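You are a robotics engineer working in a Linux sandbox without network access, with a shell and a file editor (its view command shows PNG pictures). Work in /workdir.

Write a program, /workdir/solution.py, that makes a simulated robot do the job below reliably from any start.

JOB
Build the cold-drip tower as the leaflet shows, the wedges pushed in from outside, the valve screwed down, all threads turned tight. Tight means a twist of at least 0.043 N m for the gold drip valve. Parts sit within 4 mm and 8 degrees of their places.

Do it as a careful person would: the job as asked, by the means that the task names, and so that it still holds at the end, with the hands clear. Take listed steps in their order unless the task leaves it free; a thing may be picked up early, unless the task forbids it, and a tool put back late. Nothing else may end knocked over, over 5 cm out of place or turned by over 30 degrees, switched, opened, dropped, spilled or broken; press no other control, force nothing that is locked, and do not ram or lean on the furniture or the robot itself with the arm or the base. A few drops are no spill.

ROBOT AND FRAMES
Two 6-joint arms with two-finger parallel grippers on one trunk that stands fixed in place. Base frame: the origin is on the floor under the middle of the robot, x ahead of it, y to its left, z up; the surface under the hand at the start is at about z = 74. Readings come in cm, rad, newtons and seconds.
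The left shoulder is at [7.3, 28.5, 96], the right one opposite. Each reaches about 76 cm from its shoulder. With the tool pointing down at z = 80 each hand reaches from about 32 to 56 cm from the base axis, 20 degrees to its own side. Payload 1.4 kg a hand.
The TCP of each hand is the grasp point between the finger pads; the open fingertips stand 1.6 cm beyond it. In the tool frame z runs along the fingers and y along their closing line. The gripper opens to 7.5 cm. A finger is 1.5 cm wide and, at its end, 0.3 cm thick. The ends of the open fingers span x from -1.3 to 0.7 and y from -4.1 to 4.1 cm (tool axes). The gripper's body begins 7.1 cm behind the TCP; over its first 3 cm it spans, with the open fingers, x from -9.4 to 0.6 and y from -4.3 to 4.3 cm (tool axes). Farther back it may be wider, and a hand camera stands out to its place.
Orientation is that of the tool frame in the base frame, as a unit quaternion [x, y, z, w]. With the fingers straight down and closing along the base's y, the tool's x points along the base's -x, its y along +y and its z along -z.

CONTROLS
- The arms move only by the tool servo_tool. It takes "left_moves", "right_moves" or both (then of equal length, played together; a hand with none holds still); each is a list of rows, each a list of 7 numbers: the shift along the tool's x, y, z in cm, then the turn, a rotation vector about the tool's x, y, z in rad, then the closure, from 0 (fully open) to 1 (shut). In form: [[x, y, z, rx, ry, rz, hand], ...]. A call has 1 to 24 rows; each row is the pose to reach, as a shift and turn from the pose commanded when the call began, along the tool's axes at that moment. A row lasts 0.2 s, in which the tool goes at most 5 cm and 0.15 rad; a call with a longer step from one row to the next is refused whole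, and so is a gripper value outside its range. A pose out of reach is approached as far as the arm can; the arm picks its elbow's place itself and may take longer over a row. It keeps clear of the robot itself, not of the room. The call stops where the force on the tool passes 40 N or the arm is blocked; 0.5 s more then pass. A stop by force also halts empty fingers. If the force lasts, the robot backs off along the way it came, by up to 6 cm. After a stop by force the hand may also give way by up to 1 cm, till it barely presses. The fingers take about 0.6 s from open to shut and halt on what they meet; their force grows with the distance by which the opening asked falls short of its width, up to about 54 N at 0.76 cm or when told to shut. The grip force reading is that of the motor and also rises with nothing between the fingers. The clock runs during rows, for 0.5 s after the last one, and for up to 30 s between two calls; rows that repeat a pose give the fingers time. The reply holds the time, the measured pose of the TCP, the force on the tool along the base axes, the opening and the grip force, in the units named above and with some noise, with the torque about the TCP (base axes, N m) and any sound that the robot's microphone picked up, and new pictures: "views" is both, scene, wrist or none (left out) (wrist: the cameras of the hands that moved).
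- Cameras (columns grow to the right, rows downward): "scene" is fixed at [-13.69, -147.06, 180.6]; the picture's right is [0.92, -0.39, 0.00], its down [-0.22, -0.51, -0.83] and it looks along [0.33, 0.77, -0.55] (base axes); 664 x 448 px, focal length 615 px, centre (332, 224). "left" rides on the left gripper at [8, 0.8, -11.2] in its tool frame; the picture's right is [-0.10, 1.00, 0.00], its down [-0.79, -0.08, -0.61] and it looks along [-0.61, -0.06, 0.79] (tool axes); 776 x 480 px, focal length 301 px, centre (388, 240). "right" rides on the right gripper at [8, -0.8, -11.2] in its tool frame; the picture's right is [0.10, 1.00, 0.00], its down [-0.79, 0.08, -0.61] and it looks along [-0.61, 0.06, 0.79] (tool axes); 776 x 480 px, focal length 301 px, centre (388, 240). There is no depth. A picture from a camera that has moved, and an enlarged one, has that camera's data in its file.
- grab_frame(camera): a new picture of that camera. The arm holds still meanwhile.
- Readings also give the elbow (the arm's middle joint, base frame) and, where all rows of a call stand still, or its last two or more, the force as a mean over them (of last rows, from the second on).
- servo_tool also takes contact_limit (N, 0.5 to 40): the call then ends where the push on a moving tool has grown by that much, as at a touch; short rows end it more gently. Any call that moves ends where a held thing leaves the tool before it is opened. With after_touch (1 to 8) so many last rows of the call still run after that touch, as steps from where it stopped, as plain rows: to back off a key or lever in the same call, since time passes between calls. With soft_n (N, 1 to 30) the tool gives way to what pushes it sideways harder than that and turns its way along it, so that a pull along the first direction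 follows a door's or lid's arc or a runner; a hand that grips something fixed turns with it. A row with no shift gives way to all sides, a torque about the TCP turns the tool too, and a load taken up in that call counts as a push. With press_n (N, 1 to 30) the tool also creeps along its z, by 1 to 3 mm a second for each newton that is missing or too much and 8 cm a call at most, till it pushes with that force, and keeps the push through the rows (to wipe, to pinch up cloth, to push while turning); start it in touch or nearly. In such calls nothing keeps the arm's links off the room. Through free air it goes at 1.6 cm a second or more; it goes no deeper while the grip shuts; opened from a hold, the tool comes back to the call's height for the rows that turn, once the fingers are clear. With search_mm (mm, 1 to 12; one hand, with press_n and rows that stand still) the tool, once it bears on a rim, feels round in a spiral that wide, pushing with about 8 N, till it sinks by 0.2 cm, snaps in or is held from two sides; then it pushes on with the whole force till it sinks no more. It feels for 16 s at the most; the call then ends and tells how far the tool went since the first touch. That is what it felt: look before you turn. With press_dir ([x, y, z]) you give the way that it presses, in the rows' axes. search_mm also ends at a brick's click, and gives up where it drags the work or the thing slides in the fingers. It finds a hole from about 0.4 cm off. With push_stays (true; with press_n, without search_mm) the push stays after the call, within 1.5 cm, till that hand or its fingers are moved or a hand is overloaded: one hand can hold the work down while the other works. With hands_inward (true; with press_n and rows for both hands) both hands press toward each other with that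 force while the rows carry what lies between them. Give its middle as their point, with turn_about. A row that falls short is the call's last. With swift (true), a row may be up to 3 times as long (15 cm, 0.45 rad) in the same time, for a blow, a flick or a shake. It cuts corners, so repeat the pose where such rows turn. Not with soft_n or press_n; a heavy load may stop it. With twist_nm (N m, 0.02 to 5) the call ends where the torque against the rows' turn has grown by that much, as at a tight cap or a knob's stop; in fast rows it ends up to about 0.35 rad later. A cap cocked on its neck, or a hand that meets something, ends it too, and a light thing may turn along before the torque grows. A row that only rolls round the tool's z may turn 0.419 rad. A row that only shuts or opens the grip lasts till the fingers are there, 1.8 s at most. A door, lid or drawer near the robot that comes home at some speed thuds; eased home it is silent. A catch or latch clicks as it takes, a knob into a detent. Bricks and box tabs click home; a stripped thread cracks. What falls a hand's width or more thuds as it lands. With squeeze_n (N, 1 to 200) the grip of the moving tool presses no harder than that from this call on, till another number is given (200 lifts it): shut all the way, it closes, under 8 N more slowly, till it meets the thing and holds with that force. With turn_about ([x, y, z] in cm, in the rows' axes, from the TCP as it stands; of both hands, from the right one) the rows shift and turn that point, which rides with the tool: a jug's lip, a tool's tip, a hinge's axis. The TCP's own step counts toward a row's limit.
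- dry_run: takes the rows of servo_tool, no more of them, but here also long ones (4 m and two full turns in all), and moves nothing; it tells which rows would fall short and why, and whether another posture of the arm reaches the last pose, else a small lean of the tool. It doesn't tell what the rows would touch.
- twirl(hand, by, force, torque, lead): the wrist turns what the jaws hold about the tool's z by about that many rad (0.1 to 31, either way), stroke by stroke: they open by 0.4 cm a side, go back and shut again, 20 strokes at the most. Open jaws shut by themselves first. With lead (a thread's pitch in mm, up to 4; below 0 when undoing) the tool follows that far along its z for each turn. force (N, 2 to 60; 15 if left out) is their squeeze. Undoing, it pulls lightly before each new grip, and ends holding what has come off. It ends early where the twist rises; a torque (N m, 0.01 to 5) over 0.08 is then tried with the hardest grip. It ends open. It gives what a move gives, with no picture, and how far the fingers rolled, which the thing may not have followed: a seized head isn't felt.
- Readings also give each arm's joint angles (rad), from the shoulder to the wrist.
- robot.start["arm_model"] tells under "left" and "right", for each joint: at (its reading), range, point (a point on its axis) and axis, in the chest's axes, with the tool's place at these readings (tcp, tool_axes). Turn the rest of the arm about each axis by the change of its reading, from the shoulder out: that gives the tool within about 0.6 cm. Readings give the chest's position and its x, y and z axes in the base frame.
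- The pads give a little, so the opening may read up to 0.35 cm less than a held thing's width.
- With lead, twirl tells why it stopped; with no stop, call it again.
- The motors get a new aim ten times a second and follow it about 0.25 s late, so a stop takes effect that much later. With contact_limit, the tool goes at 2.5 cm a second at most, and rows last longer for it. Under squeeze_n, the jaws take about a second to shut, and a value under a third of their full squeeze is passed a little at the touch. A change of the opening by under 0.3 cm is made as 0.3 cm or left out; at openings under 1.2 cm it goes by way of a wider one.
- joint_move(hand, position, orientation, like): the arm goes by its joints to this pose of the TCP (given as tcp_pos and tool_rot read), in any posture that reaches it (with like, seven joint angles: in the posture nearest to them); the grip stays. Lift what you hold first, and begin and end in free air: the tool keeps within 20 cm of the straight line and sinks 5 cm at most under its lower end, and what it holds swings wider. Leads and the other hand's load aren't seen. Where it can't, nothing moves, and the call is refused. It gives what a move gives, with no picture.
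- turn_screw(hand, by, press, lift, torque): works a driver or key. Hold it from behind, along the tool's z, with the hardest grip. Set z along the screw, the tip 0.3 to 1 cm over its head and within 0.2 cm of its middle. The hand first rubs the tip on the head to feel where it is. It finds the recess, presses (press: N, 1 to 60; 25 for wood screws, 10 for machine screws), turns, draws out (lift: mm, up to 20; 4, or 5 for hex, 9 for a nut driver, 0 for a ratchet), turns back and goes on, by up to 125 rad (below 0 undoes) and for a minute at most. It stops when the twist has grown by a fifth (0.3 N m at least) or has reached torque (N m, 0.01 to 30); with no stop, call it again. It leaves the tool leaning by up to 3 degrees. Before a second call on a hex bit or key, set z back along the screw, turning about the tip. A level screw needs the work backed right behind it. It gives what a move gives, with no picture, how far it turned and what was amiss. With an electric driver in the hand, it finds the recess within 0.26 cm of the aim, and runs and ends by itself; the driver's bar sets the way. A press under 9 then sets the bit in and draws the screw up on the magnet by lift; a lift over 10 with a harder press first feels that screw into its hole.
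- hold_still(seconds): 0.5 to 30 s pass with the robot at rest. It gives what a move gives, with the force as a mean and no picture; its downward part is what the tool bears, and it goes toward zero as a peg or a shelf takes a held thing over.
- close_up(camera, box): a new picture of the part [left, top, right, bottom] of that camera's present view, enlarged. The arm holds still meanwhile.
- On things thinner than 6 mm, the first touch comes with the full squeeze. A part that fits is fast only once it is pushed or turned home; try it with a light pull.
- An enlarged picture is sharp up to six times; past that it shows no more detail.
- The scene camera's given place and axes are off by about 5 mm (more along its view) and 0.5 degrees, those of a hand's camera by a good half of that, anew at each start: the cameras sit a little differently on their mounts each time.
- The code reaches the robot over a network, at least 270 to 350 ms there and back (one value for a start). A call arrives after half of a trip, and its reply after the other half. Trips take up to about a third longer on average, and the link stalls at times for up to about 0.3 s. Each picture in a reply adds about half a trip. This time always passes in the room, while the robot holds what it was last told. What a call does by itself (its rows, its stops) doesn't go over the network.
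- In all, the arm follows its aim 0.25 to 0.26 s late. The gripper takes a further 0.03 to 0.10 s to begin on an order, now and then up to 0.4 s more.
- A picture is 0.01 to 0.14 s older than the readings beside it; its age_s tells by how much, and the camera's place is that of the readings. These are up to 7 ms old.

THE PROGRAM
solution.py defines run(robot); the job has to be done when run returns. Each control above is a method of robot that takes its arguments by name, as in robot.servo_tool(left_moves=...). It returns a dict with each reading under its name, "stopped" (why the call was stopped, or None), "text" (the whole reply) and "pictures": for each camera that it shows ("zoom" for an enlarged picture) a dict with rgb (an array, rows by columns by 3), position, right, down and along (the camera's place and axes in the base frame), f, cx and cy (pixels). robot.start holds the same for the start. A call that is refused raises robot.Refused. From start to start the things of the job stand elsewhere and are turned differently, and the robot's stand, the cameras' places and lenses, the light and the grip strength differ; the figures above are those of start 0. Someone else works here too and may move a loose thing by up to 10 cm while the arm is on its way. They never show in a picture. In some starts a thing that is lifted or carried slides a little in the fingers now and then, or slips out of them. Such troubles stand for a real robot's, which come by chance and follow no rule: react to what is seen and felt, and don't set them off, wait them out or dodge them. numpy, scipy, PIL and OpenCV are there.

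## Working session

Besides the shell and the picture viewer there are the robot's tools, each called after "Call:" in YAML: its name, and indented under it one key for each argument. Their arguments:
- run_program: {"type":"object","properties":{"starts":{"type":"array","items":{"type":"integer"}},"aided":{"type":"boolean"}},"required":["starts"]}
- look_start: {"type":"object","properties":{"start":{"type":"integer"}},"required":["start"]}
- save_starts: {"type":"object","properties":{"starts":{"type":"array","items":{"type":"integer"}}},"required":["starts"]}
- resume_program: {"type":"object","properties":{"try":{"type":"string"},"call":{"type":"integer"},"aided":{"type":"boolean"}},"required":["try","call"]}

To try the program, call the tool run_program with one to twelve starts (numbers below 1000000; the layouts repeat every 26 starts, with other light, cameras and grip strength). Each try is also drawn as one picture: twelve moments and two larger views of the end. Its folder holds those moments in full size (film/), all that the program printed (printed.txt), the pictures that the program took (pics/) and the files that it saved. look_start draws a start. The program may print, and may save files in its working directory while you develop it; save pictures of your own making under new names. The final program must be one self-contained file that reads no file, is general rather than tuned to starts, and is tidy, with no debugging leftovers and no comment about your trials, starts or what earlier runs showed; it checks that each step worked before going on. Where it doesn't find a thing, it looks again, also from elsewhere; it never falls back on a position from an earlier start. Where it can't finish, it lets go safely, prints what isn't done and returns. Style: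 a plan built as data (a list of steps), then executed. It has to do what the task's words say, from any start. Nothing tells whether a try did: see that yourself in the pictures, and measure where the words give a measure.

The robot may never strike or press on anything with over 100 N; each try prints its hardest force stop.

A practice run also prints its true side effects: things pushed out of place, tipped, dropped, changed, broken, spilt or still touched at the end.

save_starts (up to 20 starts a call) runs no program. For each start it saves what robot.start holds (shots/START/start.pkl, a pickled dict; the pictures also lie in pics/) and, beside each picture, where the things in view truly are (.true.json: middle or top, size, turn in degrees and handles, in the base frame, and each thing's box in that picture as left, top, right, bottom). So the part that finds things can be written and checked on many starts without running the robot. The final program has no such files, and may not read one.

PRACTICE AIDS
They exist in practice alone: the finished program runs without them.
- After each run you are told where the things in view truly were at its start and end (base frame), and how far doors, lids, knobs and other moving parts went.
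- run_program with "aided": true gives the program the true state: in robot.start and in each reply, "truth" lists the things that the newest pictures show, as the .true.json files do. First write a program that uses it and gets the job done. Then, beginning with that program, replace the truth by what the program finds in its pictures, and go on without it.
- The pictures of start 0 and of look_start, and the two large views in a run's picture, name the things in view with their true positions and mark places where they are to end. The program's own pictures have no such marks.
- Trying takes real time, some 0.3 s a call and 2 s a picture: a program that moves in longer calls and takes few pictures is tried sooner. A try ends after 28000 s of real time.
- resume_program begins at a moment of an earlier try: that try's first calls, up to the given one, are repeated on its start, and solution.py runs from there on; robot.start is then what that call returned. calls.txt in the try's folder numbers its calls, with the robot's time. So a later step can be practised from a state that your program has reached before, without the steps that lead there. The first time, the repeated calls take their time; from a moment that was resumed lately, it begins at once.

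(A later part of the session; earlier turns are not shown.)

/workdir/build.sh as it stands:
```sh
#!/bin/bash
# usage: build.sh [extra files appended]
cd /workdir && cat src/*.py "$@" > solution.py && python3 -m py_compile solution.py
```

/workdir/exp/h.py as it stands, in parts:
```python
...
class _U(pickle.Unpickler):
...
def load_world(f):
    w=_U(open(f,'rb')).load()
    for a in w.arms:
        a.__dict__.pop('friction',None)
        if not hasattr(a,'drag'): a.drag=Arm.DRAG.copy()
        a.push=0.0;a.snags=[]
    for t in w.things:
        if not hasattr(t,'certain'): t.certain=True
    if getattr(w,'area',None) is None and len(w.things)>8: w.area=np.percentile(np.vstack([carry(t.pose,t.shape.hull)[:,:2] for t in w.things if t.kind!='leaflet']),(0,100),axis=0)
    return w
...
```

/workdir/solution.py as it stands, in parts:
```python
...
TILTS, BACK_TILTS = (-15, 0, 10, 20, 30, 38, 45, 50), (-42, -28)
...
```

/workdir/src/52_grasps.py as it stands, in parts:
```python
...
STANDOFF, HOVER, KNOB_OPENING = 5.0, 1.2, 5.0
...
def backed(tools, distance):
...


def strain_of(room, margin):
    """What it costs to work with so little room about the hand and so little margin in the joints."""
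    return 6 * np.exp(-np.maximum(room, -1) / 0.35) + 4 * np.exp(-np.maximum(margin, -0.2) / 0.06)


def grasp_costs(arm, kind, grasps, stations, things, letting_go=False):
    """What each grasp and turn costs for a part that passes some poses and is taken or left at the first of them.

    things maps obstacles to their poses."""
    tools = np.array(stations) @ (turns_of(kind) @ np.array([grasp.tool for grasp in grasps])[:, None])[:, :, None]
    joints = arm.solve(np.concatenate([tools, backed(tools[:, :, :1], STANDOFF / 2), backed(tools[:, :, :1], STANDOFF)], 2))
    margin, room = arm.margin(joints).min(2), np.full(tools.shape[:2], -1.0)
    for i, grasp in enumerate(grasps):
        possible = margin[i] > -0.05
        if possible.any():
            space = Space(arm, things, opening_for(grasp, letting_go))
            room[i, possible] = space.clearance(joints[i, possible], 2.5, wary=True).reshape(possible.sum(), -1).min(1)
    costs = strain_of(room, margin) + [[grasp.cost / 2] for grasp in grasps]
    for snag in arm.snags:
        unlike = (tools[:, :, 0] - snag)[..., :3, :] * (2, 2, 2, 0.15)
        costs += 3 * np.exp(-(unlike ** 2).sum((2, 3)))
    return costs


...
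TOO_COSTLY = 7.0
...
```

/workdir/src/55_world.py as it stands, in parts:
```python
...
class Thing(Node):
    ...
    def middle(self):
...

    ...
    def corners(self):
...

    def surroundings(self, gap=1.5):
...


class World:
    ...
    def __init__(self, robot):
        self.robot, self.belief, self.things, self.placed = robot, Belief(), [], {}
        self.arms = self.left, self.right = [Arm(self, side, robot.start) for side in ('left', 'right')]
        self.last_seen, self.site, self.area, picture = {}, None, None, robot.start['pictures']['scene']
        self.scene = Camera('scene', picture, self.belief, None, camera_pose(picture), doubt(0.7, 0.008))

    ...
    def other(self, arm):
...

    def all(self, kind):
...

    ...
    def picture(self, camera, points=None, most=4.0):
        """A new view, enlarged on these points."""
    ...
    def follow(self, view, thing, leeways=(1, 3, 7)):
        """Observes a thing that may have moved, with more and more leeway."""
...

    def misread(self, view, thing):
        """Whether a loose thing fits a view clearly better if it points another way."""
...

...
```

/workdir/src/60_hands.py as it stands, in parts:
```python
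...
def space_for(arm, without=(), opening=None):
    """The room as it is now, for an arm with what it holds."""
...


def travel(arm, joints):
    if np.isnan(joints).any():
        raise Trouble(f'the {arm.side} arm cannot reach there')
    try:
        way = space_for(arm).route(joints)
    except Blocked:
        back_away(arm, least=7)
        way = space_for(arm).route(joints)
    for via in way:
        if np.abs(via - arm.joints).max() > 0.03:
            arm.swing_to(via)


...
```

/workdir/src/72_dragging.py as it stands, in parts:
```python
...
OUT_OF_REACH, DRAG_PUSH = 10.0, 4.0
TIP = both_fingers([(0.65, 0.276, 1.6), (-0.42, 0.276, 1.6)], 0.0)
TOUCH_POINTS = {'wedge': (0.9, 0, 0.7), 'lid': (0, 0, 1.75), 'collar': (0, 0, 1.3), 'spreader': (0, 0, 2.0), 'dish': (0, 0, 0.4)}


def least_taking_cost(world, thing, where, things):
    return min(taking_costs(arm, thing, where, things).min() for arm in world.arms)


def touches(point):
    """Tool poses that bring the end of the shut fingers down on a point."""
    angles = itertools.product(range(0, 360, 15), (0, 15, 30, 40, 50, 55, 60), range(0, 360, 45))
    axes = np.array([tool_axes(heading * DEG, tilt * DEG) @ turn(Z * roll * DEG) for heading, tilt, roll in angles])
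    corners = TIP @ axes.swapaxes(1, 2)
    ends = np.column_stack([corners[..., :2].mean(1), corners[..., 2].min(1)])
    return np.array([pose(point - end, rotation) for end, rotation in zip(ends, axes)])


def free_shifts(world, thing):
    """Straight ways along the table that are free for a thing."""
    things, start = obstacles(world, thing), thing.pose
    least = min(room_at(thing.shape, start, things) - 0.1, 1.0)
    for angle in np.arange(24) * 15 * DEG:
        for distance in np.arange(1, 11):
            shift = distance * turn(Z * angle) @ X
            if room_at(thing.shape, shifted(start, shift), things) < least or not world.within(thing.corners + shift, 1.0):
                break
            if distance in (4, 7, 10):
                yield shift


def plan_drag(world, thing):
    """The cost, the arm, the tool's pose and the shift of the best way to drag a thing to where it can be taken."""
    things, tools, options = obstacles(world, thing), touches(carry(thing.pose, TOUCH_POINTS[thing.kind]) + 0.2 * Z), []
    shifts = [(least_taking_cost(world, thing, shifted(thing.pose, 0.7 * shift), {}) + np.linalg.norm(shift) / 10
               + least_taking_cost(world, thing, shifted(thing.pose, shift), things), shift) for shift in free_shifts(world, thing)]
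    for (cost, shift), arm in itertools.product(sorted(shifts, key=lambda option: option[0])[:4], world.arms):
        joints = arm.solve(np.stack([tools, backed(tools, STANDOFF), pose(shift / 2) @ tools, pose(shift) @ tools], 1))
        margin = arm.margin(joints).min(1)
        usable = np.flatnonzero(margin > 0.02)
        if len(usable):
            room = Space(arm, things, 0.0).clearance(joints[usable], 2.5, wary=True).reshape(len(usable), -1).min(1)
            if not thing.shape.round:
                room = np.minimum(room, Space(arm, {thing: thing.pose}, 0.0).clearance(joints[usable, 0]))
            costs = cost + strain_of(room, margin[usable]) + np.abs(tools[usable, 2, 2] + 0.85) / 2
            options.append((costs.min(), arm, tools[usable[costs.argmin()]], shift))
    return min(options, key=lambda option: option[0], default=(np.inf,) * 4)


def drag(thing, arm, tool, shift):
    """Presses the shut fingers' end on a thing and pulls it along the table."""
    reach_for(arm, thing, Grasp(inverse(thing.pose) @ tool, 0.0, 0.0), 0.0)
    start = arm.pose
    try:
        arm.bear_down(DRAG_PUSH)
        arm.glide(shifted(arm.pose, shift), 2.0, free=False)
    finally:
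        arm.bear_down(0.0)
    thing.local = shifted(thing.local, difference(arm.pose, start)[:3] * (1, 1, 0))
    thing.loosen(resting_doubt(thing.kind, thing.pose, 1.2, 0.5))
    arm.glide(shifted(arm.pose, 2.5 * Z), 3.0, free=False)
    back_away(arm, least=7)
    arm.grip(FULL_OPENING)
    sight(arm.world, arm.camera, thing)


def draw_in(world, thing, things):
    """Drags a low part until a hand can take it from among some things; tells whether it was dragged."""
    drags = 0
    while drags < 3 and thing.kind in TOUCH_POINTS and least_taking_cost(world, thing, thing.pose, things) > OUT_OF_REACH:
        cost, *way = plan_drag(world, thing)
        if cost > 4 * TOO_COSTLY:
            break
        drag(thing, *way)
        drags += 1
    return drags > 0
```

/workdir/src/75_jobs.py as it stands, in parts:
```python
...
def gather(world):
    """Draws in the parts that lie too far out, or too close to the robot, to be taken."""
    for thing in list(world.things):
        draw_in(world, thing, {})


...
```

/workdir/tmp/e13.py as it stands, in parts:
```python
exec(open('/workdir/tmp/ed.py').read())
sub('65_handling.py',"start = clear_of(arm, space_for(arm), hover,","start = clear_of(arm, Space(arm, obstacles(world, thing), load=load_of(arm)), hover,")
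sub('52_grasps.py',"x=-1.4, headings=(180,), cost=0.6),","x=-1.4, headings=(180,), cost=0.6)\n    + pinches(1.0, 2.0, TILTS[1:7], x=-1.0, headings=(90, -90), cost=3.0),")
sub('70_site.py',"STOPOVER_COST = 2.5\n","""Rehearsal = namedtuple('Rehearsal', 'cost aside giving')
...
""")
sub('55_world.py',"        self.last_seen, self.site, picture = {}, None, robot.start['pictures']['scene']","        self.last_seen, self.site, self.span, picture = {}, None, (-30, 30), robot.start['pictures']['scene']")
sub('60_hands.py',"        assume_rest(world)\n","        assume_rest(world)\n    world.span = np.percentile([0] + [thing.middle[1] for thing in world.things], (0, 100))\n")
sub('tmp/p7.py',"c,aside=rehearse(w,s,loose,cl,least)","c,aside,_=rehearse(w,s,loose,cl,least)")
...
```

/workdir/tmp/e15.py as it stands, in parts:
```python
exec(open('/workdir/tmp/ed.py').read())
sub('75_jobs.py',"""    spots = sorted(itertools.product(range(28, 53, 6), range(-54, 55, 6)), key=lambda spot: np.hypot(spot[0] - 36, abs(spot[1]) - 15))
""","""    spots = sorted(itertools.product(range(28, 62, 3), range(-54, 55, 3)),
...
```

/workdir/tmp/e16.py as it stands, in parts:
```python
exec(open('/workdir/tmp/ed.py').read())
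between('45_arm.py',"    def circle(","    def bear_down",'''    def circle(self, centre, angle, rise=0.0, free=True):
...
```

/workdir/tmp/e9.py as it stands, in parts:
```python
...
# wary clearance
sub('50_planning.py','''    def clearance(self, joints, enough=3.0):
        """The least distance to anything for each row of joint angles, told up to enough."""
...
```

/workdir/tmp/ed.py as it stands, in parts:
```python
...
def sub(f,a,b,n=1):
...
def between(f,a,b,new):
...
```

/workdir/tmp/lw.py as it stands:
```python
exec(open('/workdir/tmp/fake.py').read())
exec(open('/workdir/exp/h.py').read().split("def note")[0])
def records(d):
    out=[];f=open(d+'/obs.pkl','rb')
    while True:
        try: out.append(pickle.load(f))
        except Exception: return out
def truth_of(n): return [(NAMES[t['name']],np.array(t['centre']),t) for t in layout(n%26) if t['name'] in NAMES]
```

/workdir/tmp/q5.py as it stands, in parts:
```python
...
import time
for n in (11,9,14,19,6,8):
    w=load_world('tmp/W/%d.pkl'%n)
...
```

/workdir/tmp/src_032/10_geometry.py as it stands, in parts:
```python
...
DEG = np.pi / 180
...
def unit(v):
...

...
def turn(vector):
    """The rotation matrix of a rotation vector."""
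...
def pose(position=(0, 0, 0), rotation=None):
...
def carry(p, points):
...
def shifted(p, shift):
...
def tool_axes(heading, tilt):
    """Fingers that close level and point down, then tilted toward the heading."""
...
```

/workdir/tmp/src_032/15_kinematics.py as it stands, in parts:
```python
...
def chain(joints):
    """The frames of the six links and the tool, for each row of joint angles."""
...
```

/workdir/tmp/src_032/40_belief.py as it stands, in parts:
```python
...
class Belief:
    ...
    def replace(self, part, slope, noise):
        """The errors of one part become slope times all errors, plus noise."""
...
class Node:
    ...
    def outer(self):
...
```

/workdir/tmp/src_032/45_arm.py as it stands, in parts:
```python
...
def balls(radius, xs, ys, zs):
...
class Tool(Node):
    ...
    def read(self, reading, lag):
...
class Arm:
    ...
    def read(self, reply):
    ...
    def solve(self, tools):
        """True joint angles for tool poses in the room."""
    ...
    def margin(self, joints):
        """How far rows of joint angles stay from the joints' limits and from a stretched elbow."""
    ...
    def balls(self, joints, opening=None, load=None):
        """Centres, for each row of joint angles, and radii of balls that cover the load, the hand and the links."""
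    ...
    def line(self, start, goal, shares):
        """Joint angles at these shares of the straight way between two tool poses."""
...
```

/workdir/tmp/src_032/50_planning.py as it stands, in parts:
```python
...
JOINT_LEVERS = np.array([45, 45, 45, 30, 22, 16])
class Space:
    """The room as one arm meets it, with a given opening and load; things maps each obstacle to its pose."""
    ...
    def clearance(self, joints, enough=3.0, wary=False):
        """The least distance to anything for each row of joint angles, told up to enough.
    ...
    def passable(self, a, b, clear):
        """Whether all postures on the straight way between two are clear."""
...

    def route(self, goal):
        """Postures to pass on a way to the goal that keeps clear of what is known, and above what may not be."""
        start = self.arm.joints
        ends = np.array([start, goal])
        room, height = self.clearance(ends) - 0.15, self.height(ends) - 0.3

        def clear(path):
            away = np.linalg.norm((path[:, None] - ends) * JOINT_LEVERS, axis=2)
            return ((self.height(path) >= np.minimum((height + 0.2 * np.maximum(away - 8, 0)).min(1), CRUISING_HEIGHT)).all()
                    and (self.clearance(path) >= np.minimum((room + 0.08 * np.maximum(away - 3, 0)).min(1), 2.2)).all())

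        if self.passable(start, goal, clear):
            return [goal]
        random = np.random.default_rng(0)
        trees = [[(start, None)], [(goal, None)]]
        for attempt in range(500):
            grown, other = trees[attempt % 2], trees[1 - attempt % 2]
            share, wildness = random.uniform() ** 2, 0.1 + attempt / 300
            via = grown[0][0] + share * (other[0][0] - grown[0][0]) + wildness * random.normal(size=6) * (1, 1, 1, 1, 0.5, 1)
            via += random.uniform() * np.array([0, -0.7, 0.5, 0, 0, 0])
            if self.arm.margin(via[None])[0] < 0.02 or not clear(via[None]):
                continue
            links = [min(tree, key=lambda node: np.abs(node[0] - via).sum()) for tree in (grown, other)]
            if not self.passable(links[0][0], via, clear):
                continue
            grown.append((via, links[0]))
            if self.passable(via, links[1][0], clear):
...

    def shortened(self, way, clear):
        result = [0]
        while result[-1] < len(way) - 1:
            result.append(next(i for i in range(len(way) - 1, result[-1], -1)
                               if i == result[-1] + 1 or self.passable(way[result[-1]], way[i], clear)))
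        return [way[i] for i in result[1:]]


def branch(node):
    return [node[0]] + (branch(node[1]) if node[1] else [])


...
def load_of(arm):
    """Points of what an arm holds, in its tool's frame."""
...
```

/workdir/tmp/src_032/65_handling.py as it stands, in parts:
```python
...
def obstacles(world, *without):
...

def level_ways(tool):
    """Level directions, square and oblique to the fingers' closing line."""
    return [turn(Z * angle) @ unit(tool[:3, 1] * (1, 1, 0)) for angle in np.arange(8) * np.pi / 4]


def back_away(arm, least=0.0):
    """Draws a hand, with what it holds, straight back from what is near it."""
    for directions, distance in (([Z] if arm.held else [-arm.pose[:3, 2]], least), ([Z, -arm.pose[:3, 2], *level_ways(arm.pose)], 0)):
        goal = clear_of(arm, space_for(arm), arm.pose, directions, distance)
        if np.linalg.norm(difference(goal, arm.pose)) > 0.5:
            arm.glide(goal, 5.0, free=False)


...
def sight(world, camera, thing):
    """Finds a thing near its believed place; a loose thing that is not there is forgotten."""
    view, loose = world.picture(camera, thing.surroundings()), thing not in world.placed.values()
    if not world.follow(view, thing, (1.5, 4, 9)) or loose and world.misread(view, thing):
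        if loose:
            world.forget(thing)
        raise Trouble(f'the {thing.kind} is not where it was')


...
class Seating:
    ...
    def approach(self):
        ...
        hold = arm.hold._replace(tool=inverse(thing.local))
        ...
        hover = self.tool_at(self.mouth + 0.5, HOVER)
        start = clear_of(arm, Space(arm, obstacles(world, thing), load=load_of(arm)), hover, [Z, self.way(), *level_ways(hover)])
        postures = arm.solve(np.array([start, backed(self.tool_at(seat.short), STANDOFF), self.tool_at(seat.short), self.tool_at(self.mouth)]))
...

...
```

```bash
cd /workdir && python3 - <<'E'
exec(open('/workdir/tmp/ed.py').read())
F='50_planning.py'
sub(F,"""        random = np.random.default_rng(0)
        trees = [[(start, None)], [(goal, None)]]
        for attempt in range(500):
""","""        random, trees = self.arm.world.random, [[(start, None)], [(goal, None)]]
        for attempt in range(600):
            if attempt == 40:
                for tree in trees:
                    tree += self.escapes(tree[0], clear)
""")
sub(F,"""            via = grown[0][0] + share * (other[0][0] - grown[0][0]) + wildness""","""            near = grown[random.integers(len(grown)) * (attempt > 40)][0]
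            via = near + share * (other[0][0] - near) + wildness""")
sub(F,"0.1 + attempt / 300","0.1 + attempt % 150 / 200")
sub(F,"""    def shortened(self""",'''    def escapes(self, root, clear):
        """Nodes of the postures that straight moves of the tool lead to from a root's posture."""
        nodes, tool = [], self.arm.tool.outer @ chain(root[0])[0, 6]
        for direction in [Z, -tool[:3, 2], *level_ways(tool), *unit(np.array(level_ways(tool)) + Z)]:
            node = root
            for via in self.arm.solve(np.array([shifted(tool, distance * direction) for distance in (3, 6, 10, 15, 20)])):
                if self.arm.margin(via[None])[0] < 0.02 or not self.passable(node[0], via, clear):
                    break
                node = (via, node)
                nodes.append(node)
        return nodes

    def shortened(self''')
sub(F,"""def branch(node):""",'''def level_ways(tool):
    """Level directions, square and oblique to the fingers' closing line."""
    return [turn(Z * angle) @ unit(tool[:3, 1] * (1, 1, 0)) for angle in np.arange(8) * np.pi / 4]


def branch(node):''')
between('65_handling.py',"def level_ways(tool):","def back_away","")
sub('55_world.py',"        self.arms = self.left","        self.random = np.random.default_rng(0)\n        self.arms = self.left")
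h=open('exp/h.py').read()
h=h.replace("    for t in w.things:\n        if not hasattr(t,'certain')","    w.random=np.random.default_rng(0)\n    for t in w.things:\n        if not hasattr(t,'certain')")
open('exp/h.py','w').write(h)
E
grep -n -A3 "def back_away" src/65_handling.py | head -5; sed -n '/def clear_of/,/def back_away/p' src/65_handling.py | tail -6; ./build.sh >/dev/null; cat > tmp/q7.py <<'E'
exec(open('/workdir/tmp/lw.py').read())
import time
np.set_printoptions(suppress=True,linewidth=200,precision=2)
w,side,goal=_U(open('tmp/blocked.pkl','rb')).load();a=getattr(w,side);w.random=np.random.default_rng(0)
for i in range(5):
    t0=time.time()
    try: r=space_for(a).route(goal);print([(a.tool.outer@chain(j)[0,6])[:3,3].round().tolist() for j in r],'%.1fs'%(time.time()-t0))
    except Blocked: print('blocked %.1fs'%(time.time()-t0))
w=load_world('tmp/W/11.pkl');t,=w.all('lid');things=obstacles(w,t)
print([(o.kind,o.middle.round(0).tolist()) for o in things if np.linalg.norm(o.middle[:2]-t.middle[:2])<25],w.all('leaflet')[0].corners[::2].round().tolist())
T=touches(carry(t.pose,TOUCH_POINTS['lid'])+.2*Z);a=w.right;J=a.solve(T);m=a.margin(J)
for i in np.flatnonzero(m>0):
    r=Space(a,things,0.).clearance(J[i],2.5,wary=True)[0]
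    if r>-1: print(T[i,:3,2],'cam',carry(T[i],(8,0,-11.2)),'room',r.round(2),Space(a,{},0.).clearance(J[i],2.5,wary=True)[0].round(2),'m',m[i].round(3))
E
python3 tmp/q7.py
```

```text
24:def back_away(arm, least=0.0):
25-    """Draws a hand, with what it holds, straight back from what is near it."""
26-    for directions, distance in (([Z] if arm.held else [-arm.pose[:3, 2]], least), ([Z, -arm.pose[:3, 2], *level_ways(arm.pose)], 0)):
27-        goal = clear_of(arm, space_for(arm), arm.pose, directions, distance)
        merit -= 99 * (1 - fine) + 2 * (room < 1)
        best = max(best, (merit.max(), tools[merit.argmax()]), key=lambda option: option[0])
    return best[1]


def back_away(arm, least=0.0):
blocked 6.0s
blocked 5.5s
[[58.0, 6.0, 135.0], [40.0, 12.0, 83.0]] 3.3s
blocked 5.7s
blocked 5.1s
[('blue glass', [67.0, -43.0, 78.0]), ('brewing glass', [57.0, -26.0, 77.0])] [[69.0, -21.0, 75.0], [70.0, 21.0, 75.0], [69.0, -21.0, 75.0], [70.0, 21.0, 75.0]]
[ 0.84  0.22 -0.5 ] cam [ 71.45 -38.92  82.59] room -0.4 1.42 m 0.035
[ 0.84 -0.22 -0.5 ] cam [ 71.45 -17.95  82.59] room 0.15 1.42 m 0.034
```

```bash
cd /workdir && cat > tmp/q7.py <<'E'
exec(open('/workdir/tmp/lw.py').read())
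import time
np.set_printoptions(suppress=True,linewidth=200,precision=1)
w,side,goal=_U(open('tmp/blocked.pkl','rb')).load();a=getattr(w,side);w.random=np.random.default_rng(0)
S=space_for(a);tool=a.tool.outer@chain(goal)[0,6]
for d in [Z,-tool[:3,2],*level_ways(tool)]:
    J=a.solve(np.array([shifted(tool,k*d) for k in range(0,21,2)]));print(d,S.clearance(np.nan_to_num(J)),(a.margin(J)*10).round().astype(int),np.linalg.norm((J-goal)*JOINT_LEVERS,axis=1)[[2,5]])
for t in w.things:
    r=Space(a,{t:t.pose},load=load_of(a)).clearance(goal)[0]
    if r<2.9: print(t.kind,t.middle,r)
print(a.balls(goal)[0][0,-22::3])
E
python3 tmp/q7.py
```

```text
[0. 0. 1.] [1.1 1.1 1.1 1.1 1.1 3.  3.  3.  3.  3.  3. ] [  2   2   2   1   0 -10 -10 -10 -10 -10 -10] [7.6 nan]
[-0.3 -0.1  0.9] [1.1 1.1 1.1 1.1 1.1 1.5 2.5 3.  3.  3.  3. ] [ 2  2  2  2  2  2  2  1  1  0 -1] [ 4.5 11. ]
[-0.3  0.9  0. ] [ 1.1 -0.9 -1.4  3.   3.   3.   2.5  2.1  1.7  1.5  1.3] [  2   2   0 -10 -10 -10 -10 -10 -10 -10 -10] [19.4  nan]
[-0.9  0.4  0. ] [ 1.1 -0.3 -1.7 -1.1 -1.5 -1.1  0.3  1.   1.   1.1  0.8] [2 2 3 3 3 3 3 3 2 2 2] [ 5.  10.5]
[-0.9 -0.3  0. ] [ 1.1  1.1  1.1  1.1  1.2  1.8  1.   0.9  0.9  0.6 -1.3] [2 3 4 4 5 5 6 6 7 7 7] [16.2 33.6]
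[-0.4 -0.9  0. ] [ 1.1 -0.2 -1.7 -1.2 -1.6 -1.   0.4  1.2  2.5  3.   2.4] [2 3 4 5 5 6 6 7 7 8 8] [18.9 39.4]
[ 0.3 -0.9  0. ] [ 1.1 -0.8 -1.4 -2.5 -2.9 -1.  -1.3  0.7  2.5  3.   3. ] [2 3 3 4 4 4 5 5 5 5 5] [11.7 24.3]
[ 0.9 -0.4  0. ] [ 1.1 -0.2 -1.  -1.2  0.2 -1.2  3.   3.   3.   3.   3. ] [  2   2   2   1   1   0 -10 -10 -10 -10 -10] [ 6.8 27.4]
[0.9 0.3 0. ] [1.1 1.1 3.  3.  3.  3.  3.  3.  3.  3.  3. ] [  2   1 -10 -10 -10 -10 -10 -10 -10 -10 -10] [nan nan]
[0.4 0.9 0. ] [ 1.1 -0.3  3.   3.   3.   3.   3.   3.   3.   3.   3. ] [  2   1 -10 -10 -10 -10 -10 -10 -10 -10 -10] [nan nan]
base [39.9 12.  75. ] 2.8797802084106836
upright [42.5  5.3 86.2] 1.1739171966954474
upright [37.5 18.8 86.3] 1.098459966155958
dish [39.6 12.1 76.3] 1.719790260519606
[[  8.4 -28.   96. ]
 [ 16.4 -17.3 104.4]
 [ 25.4  -5.5 114.2]
 [ 32.4   3.6 109.9]
 [ 37.6  10.4 104.2]
 [ 42.1  14.3 102.7]
 [ 44.2  17.1 101.1]
 [ 41.9  18.  103.5]]
```

```bash
cd /workdir && python3 - <<'E'
exec(open('/workdir/tmp/ed.py').read())
F='50_planning.py'
sub(F,"""    def route(self, goal):
        \"\"\"Postures to pass on a way to the goal that keeps clear of what is known, and above what may not be.\"\"\"""","""    def route(self, goal, widening):
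        \"\"\"Postures to pass on a way to the goal that keeps clear of what is known, and above what may not be.

        The room that it keeps grows, from what there is at its ends, at the rate of widening.\"\"\"""")
sub(F,"(room + 0.08 * np","(room + widening * np")
sub(F,"for attempt in range(600):","for attempt in range(450):")
H='60_hands.py'
sub(H,"""        way = space_for(arm).route(joints)
    except Blocked:
        back_away(arm, least=7)
        way = space_for(arm).route(joints)
""","""        way = space_for(arm).route(joints, 0.08)
    except Blocked:
        back_away(arm, least=7)
        arm.snags.append(arm.tool.outer @ chain(joints)[0, 6])
        way = space_for(arm).route(joints, 0.025)
""")
A='65_handling.py'
sub(A,"[Z, self.way(), *level_ways(hover)])","[Z, self.way(), -hover[:3, 2], *level_ways(hover)])")
sub(A,"""    view, loose = world.picture(camera, thing.surroundings()), thing not in world.placed.values()
    if not world.follow(view, thing, (1.5, 4, 9)) or loose and world.misread(view, thing):
""","""    for eye in (camera, world.scene):
        view = world.picture(eye, thing.surroundings())
        seen, loose = world.follow(view, thing, (1.5, 4, 9)), thing not in world.placed.values()
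        if seen is not None:
            break
    if not seen or loose and world.misread(view, thing):
""")
G='52_grasps.py'
sub(G,"""    costs = strain_of(room, margin) + [[grasp.cost / 2] for grasp in grasps]
    for snag in arm.snags:
        unlike = (tools[:, :, 0] - snag)[..., :3, :] * (2, 2, 2, 0.15)
        costs += 3 * np.exp(-(unlike ** 2).sum((2, 3)))
    return costs
""","""    return strain_of(arm, tools[:, :, 0], room, margin) + [[grasp.cost / 2] for grasp in grasps]
""")
between(G,"def strain_of","def grasp_costs",'''def strain_of(arm, tools, room, margin):
    """What tool poses cost for little room about the hand, little margin in the joints, and likeness to poses that went wrong."""
    snags = sum(np.exp(-(((tools - snag)[..., :3, :] * (2, 2, 2, 0.15)) ** 2).sum((-1, -2))) for snag in arm.snags)
    return 6 * np.exp(-np.maximum(room, -1) / 0.35) + 4 * np.exp(-np.maximum(margin, -0.2) / 0.06) + 3 * snags


''')
D='72_dragging.py'
between(D,"TOUCH_POINTS =","def least_taking_cost",'''TOUCH_POINTS = {'wedge': [(0.9, 0, 0.7)], 'collar': [(0, 0, 1.9)], 'spreader': [(0, 0, 2.0)], 'dish': [(0, 0, 1.5)],
                'lid': [(0, 0, 1.75)] + [turn(Z * angle * DEG) @ (1.7, 0, 1.75) for angle in range(0, 360, 45)]}


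''')
between(D,"def touches(point)","def free_shifts",'''def touches(points):
    """Tool poses that bring the end of the shut fingers down on one of some points."""
    angles = itertools.product(range(0, 360, 15), (0, 15, 30, 40, 50, 55, 60), range(0, 360, 45))
    axes = np.array([tool_axes(heading * DEG, tilt * DEG) @ turn(Z * roll * DEG) for heading, tilt, roll in angles])
    corners = TIP @ axes.swapaxes(1, 2)
    ends = np.column_stack([corners[..., :2].mean(1), corners[..., 2].min(1)])
    return np.array([pose(point - end, rotation) for point in points for end, rotation in zip(ends, axes)])


''')
between(D,"def plan_drag","def drag(",'''def plan_drag(world, thing):
    """The strain, the arm, the tool's pose and the shift of the best way to drag a thing to where it can be taken."""
    things, options = obstacles(world, thing), [(np.inf,) * 5]
    tools = touches(carry(thing.pose, np.array(TOUCH_POINTS[thing.kind])) + 0.2 * Z)
    shifts = [(least_taking_cost(world, thing, shifted(thing.pose, 0.7 * shift), {}) + np.linalg.norm(shift) / 10
               + least_taking_cost(world, thing, shifted(thing.pose, shift), things), shift) for shift in free_shifts(world, thing)]
    for (cost, shift), arm in itertools.product(sorted(shifts, key=lambda option: option[0])[:5], world.arms):
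        joints = arm.solve(np.stack([tools, backed(tools, STANDOFF), pose(shift / 2) @ tools, pose(shift) @ tools], 1))
        margin = arm.margin(joints).min(1)
        usable = np.flatnonzero(margin > 0.02)
        if len(usable) and cost < 4 * TOO_COSTLY:
            room = Space(arm, things, 0.0).clearance(joints[usable], 2.5, wary=True).reshape(len(usable), -1).min(1)
            room[Space(arm, {thing: thing.pose}, 0.0).clearance(joints[usable, 0]) < 0.1] = -1
            strains = strain_of(arm, tools[usable], room, margin[usable]) + np.abs(tools[usable, 2, 2] + 0.85) / 2
            options.append((cost + strains.min(), strains.min(), arm, tools[usable[strains.argmin()]], shift))
    return min(options, key=lambda option: option[0])[1:]


''')
between(D,"def draw_in",None,'''def draw_in(world, thing, things, most_strain=1.5 * TOO_COSTLY):
    """Drags a low part until a hand can take it from among some things; tells whether it was dragged."""
    drags = 0
    while drags < 3 and thing.kind in TOUCH_POINTS and least_taking_cost(world, thing, thing.pose, things) > OUT_OF_REACH:
        strain, *way = plan_drag(world, thing)
        if strain > most_strain:
            break
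        drag(thing, *way)
        drags += 1
    return drags > 0
''')
sub('75_jobs.py',"draw_in(world, thing, {})","draw_in(world, thing, {}, TOO_COSTLY / 2)")
E
./build.sh >/dev/null; sed -i 's/for n in (11,9,14,19,6,8)/for n in (11,9)/' tmp/q5.py; python3 tmp/q5.py;  python3 tmp/dry.py 11 6 2>&1 | tail -4;  grep -h "DRAG\|dragged\|TROUBLE" tmp/dry{11,6}.txt | head
```

```text
11 [[27.6, -55.5], [82.9, 34.9]] [3.0, 3.0, 3.0, 3.0] [0.21, 0.16, 0.46, 0.44]
   lid [ 80.1 -28.4  74.9] cost 216.6 216.6
      1.4 right [ 0.87  0.   -0.5 ] [-9.7 -2.6  0. ] 1.6s
9 [[16.6, -52.9], [58.4, 41.7]] [3.0, 3.0, 3.0, 3.0] [0.2, 0.17, 0.5, 0.46]
   valve [ 22.6 -43.5  74.8] cost 0.3 6.2
   wedge [17.9  9.6 74.9] cost 93.5 93.5
      0.7 left [-0.66 -0.38 -0.64] [4.9 4.9 0. ] 2.8s
11: robot 1826s pics 507 cpu 61s []
6: robot 1768s pics 514 cpu 94s []
   0    0.0 DRAG lid right [ 80.12 -28.43  74.87] tool z [ 0.87  0.   -0.5 ] shift [-9.66 -2.59  0.  ]
  19   40.3   dragged to [ 71.18 -31.14  74.87] -0.0
```

```bash
cd /workdir && ./build.sh exp/h.py && cp solution.py tmp/sol_033.py && rm -rf runs/031_*/pics runs/032_*/pics; df -h /workdir | tail -1
```

```text
/dev/vda        252G  4.2G   77G   6% /
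```

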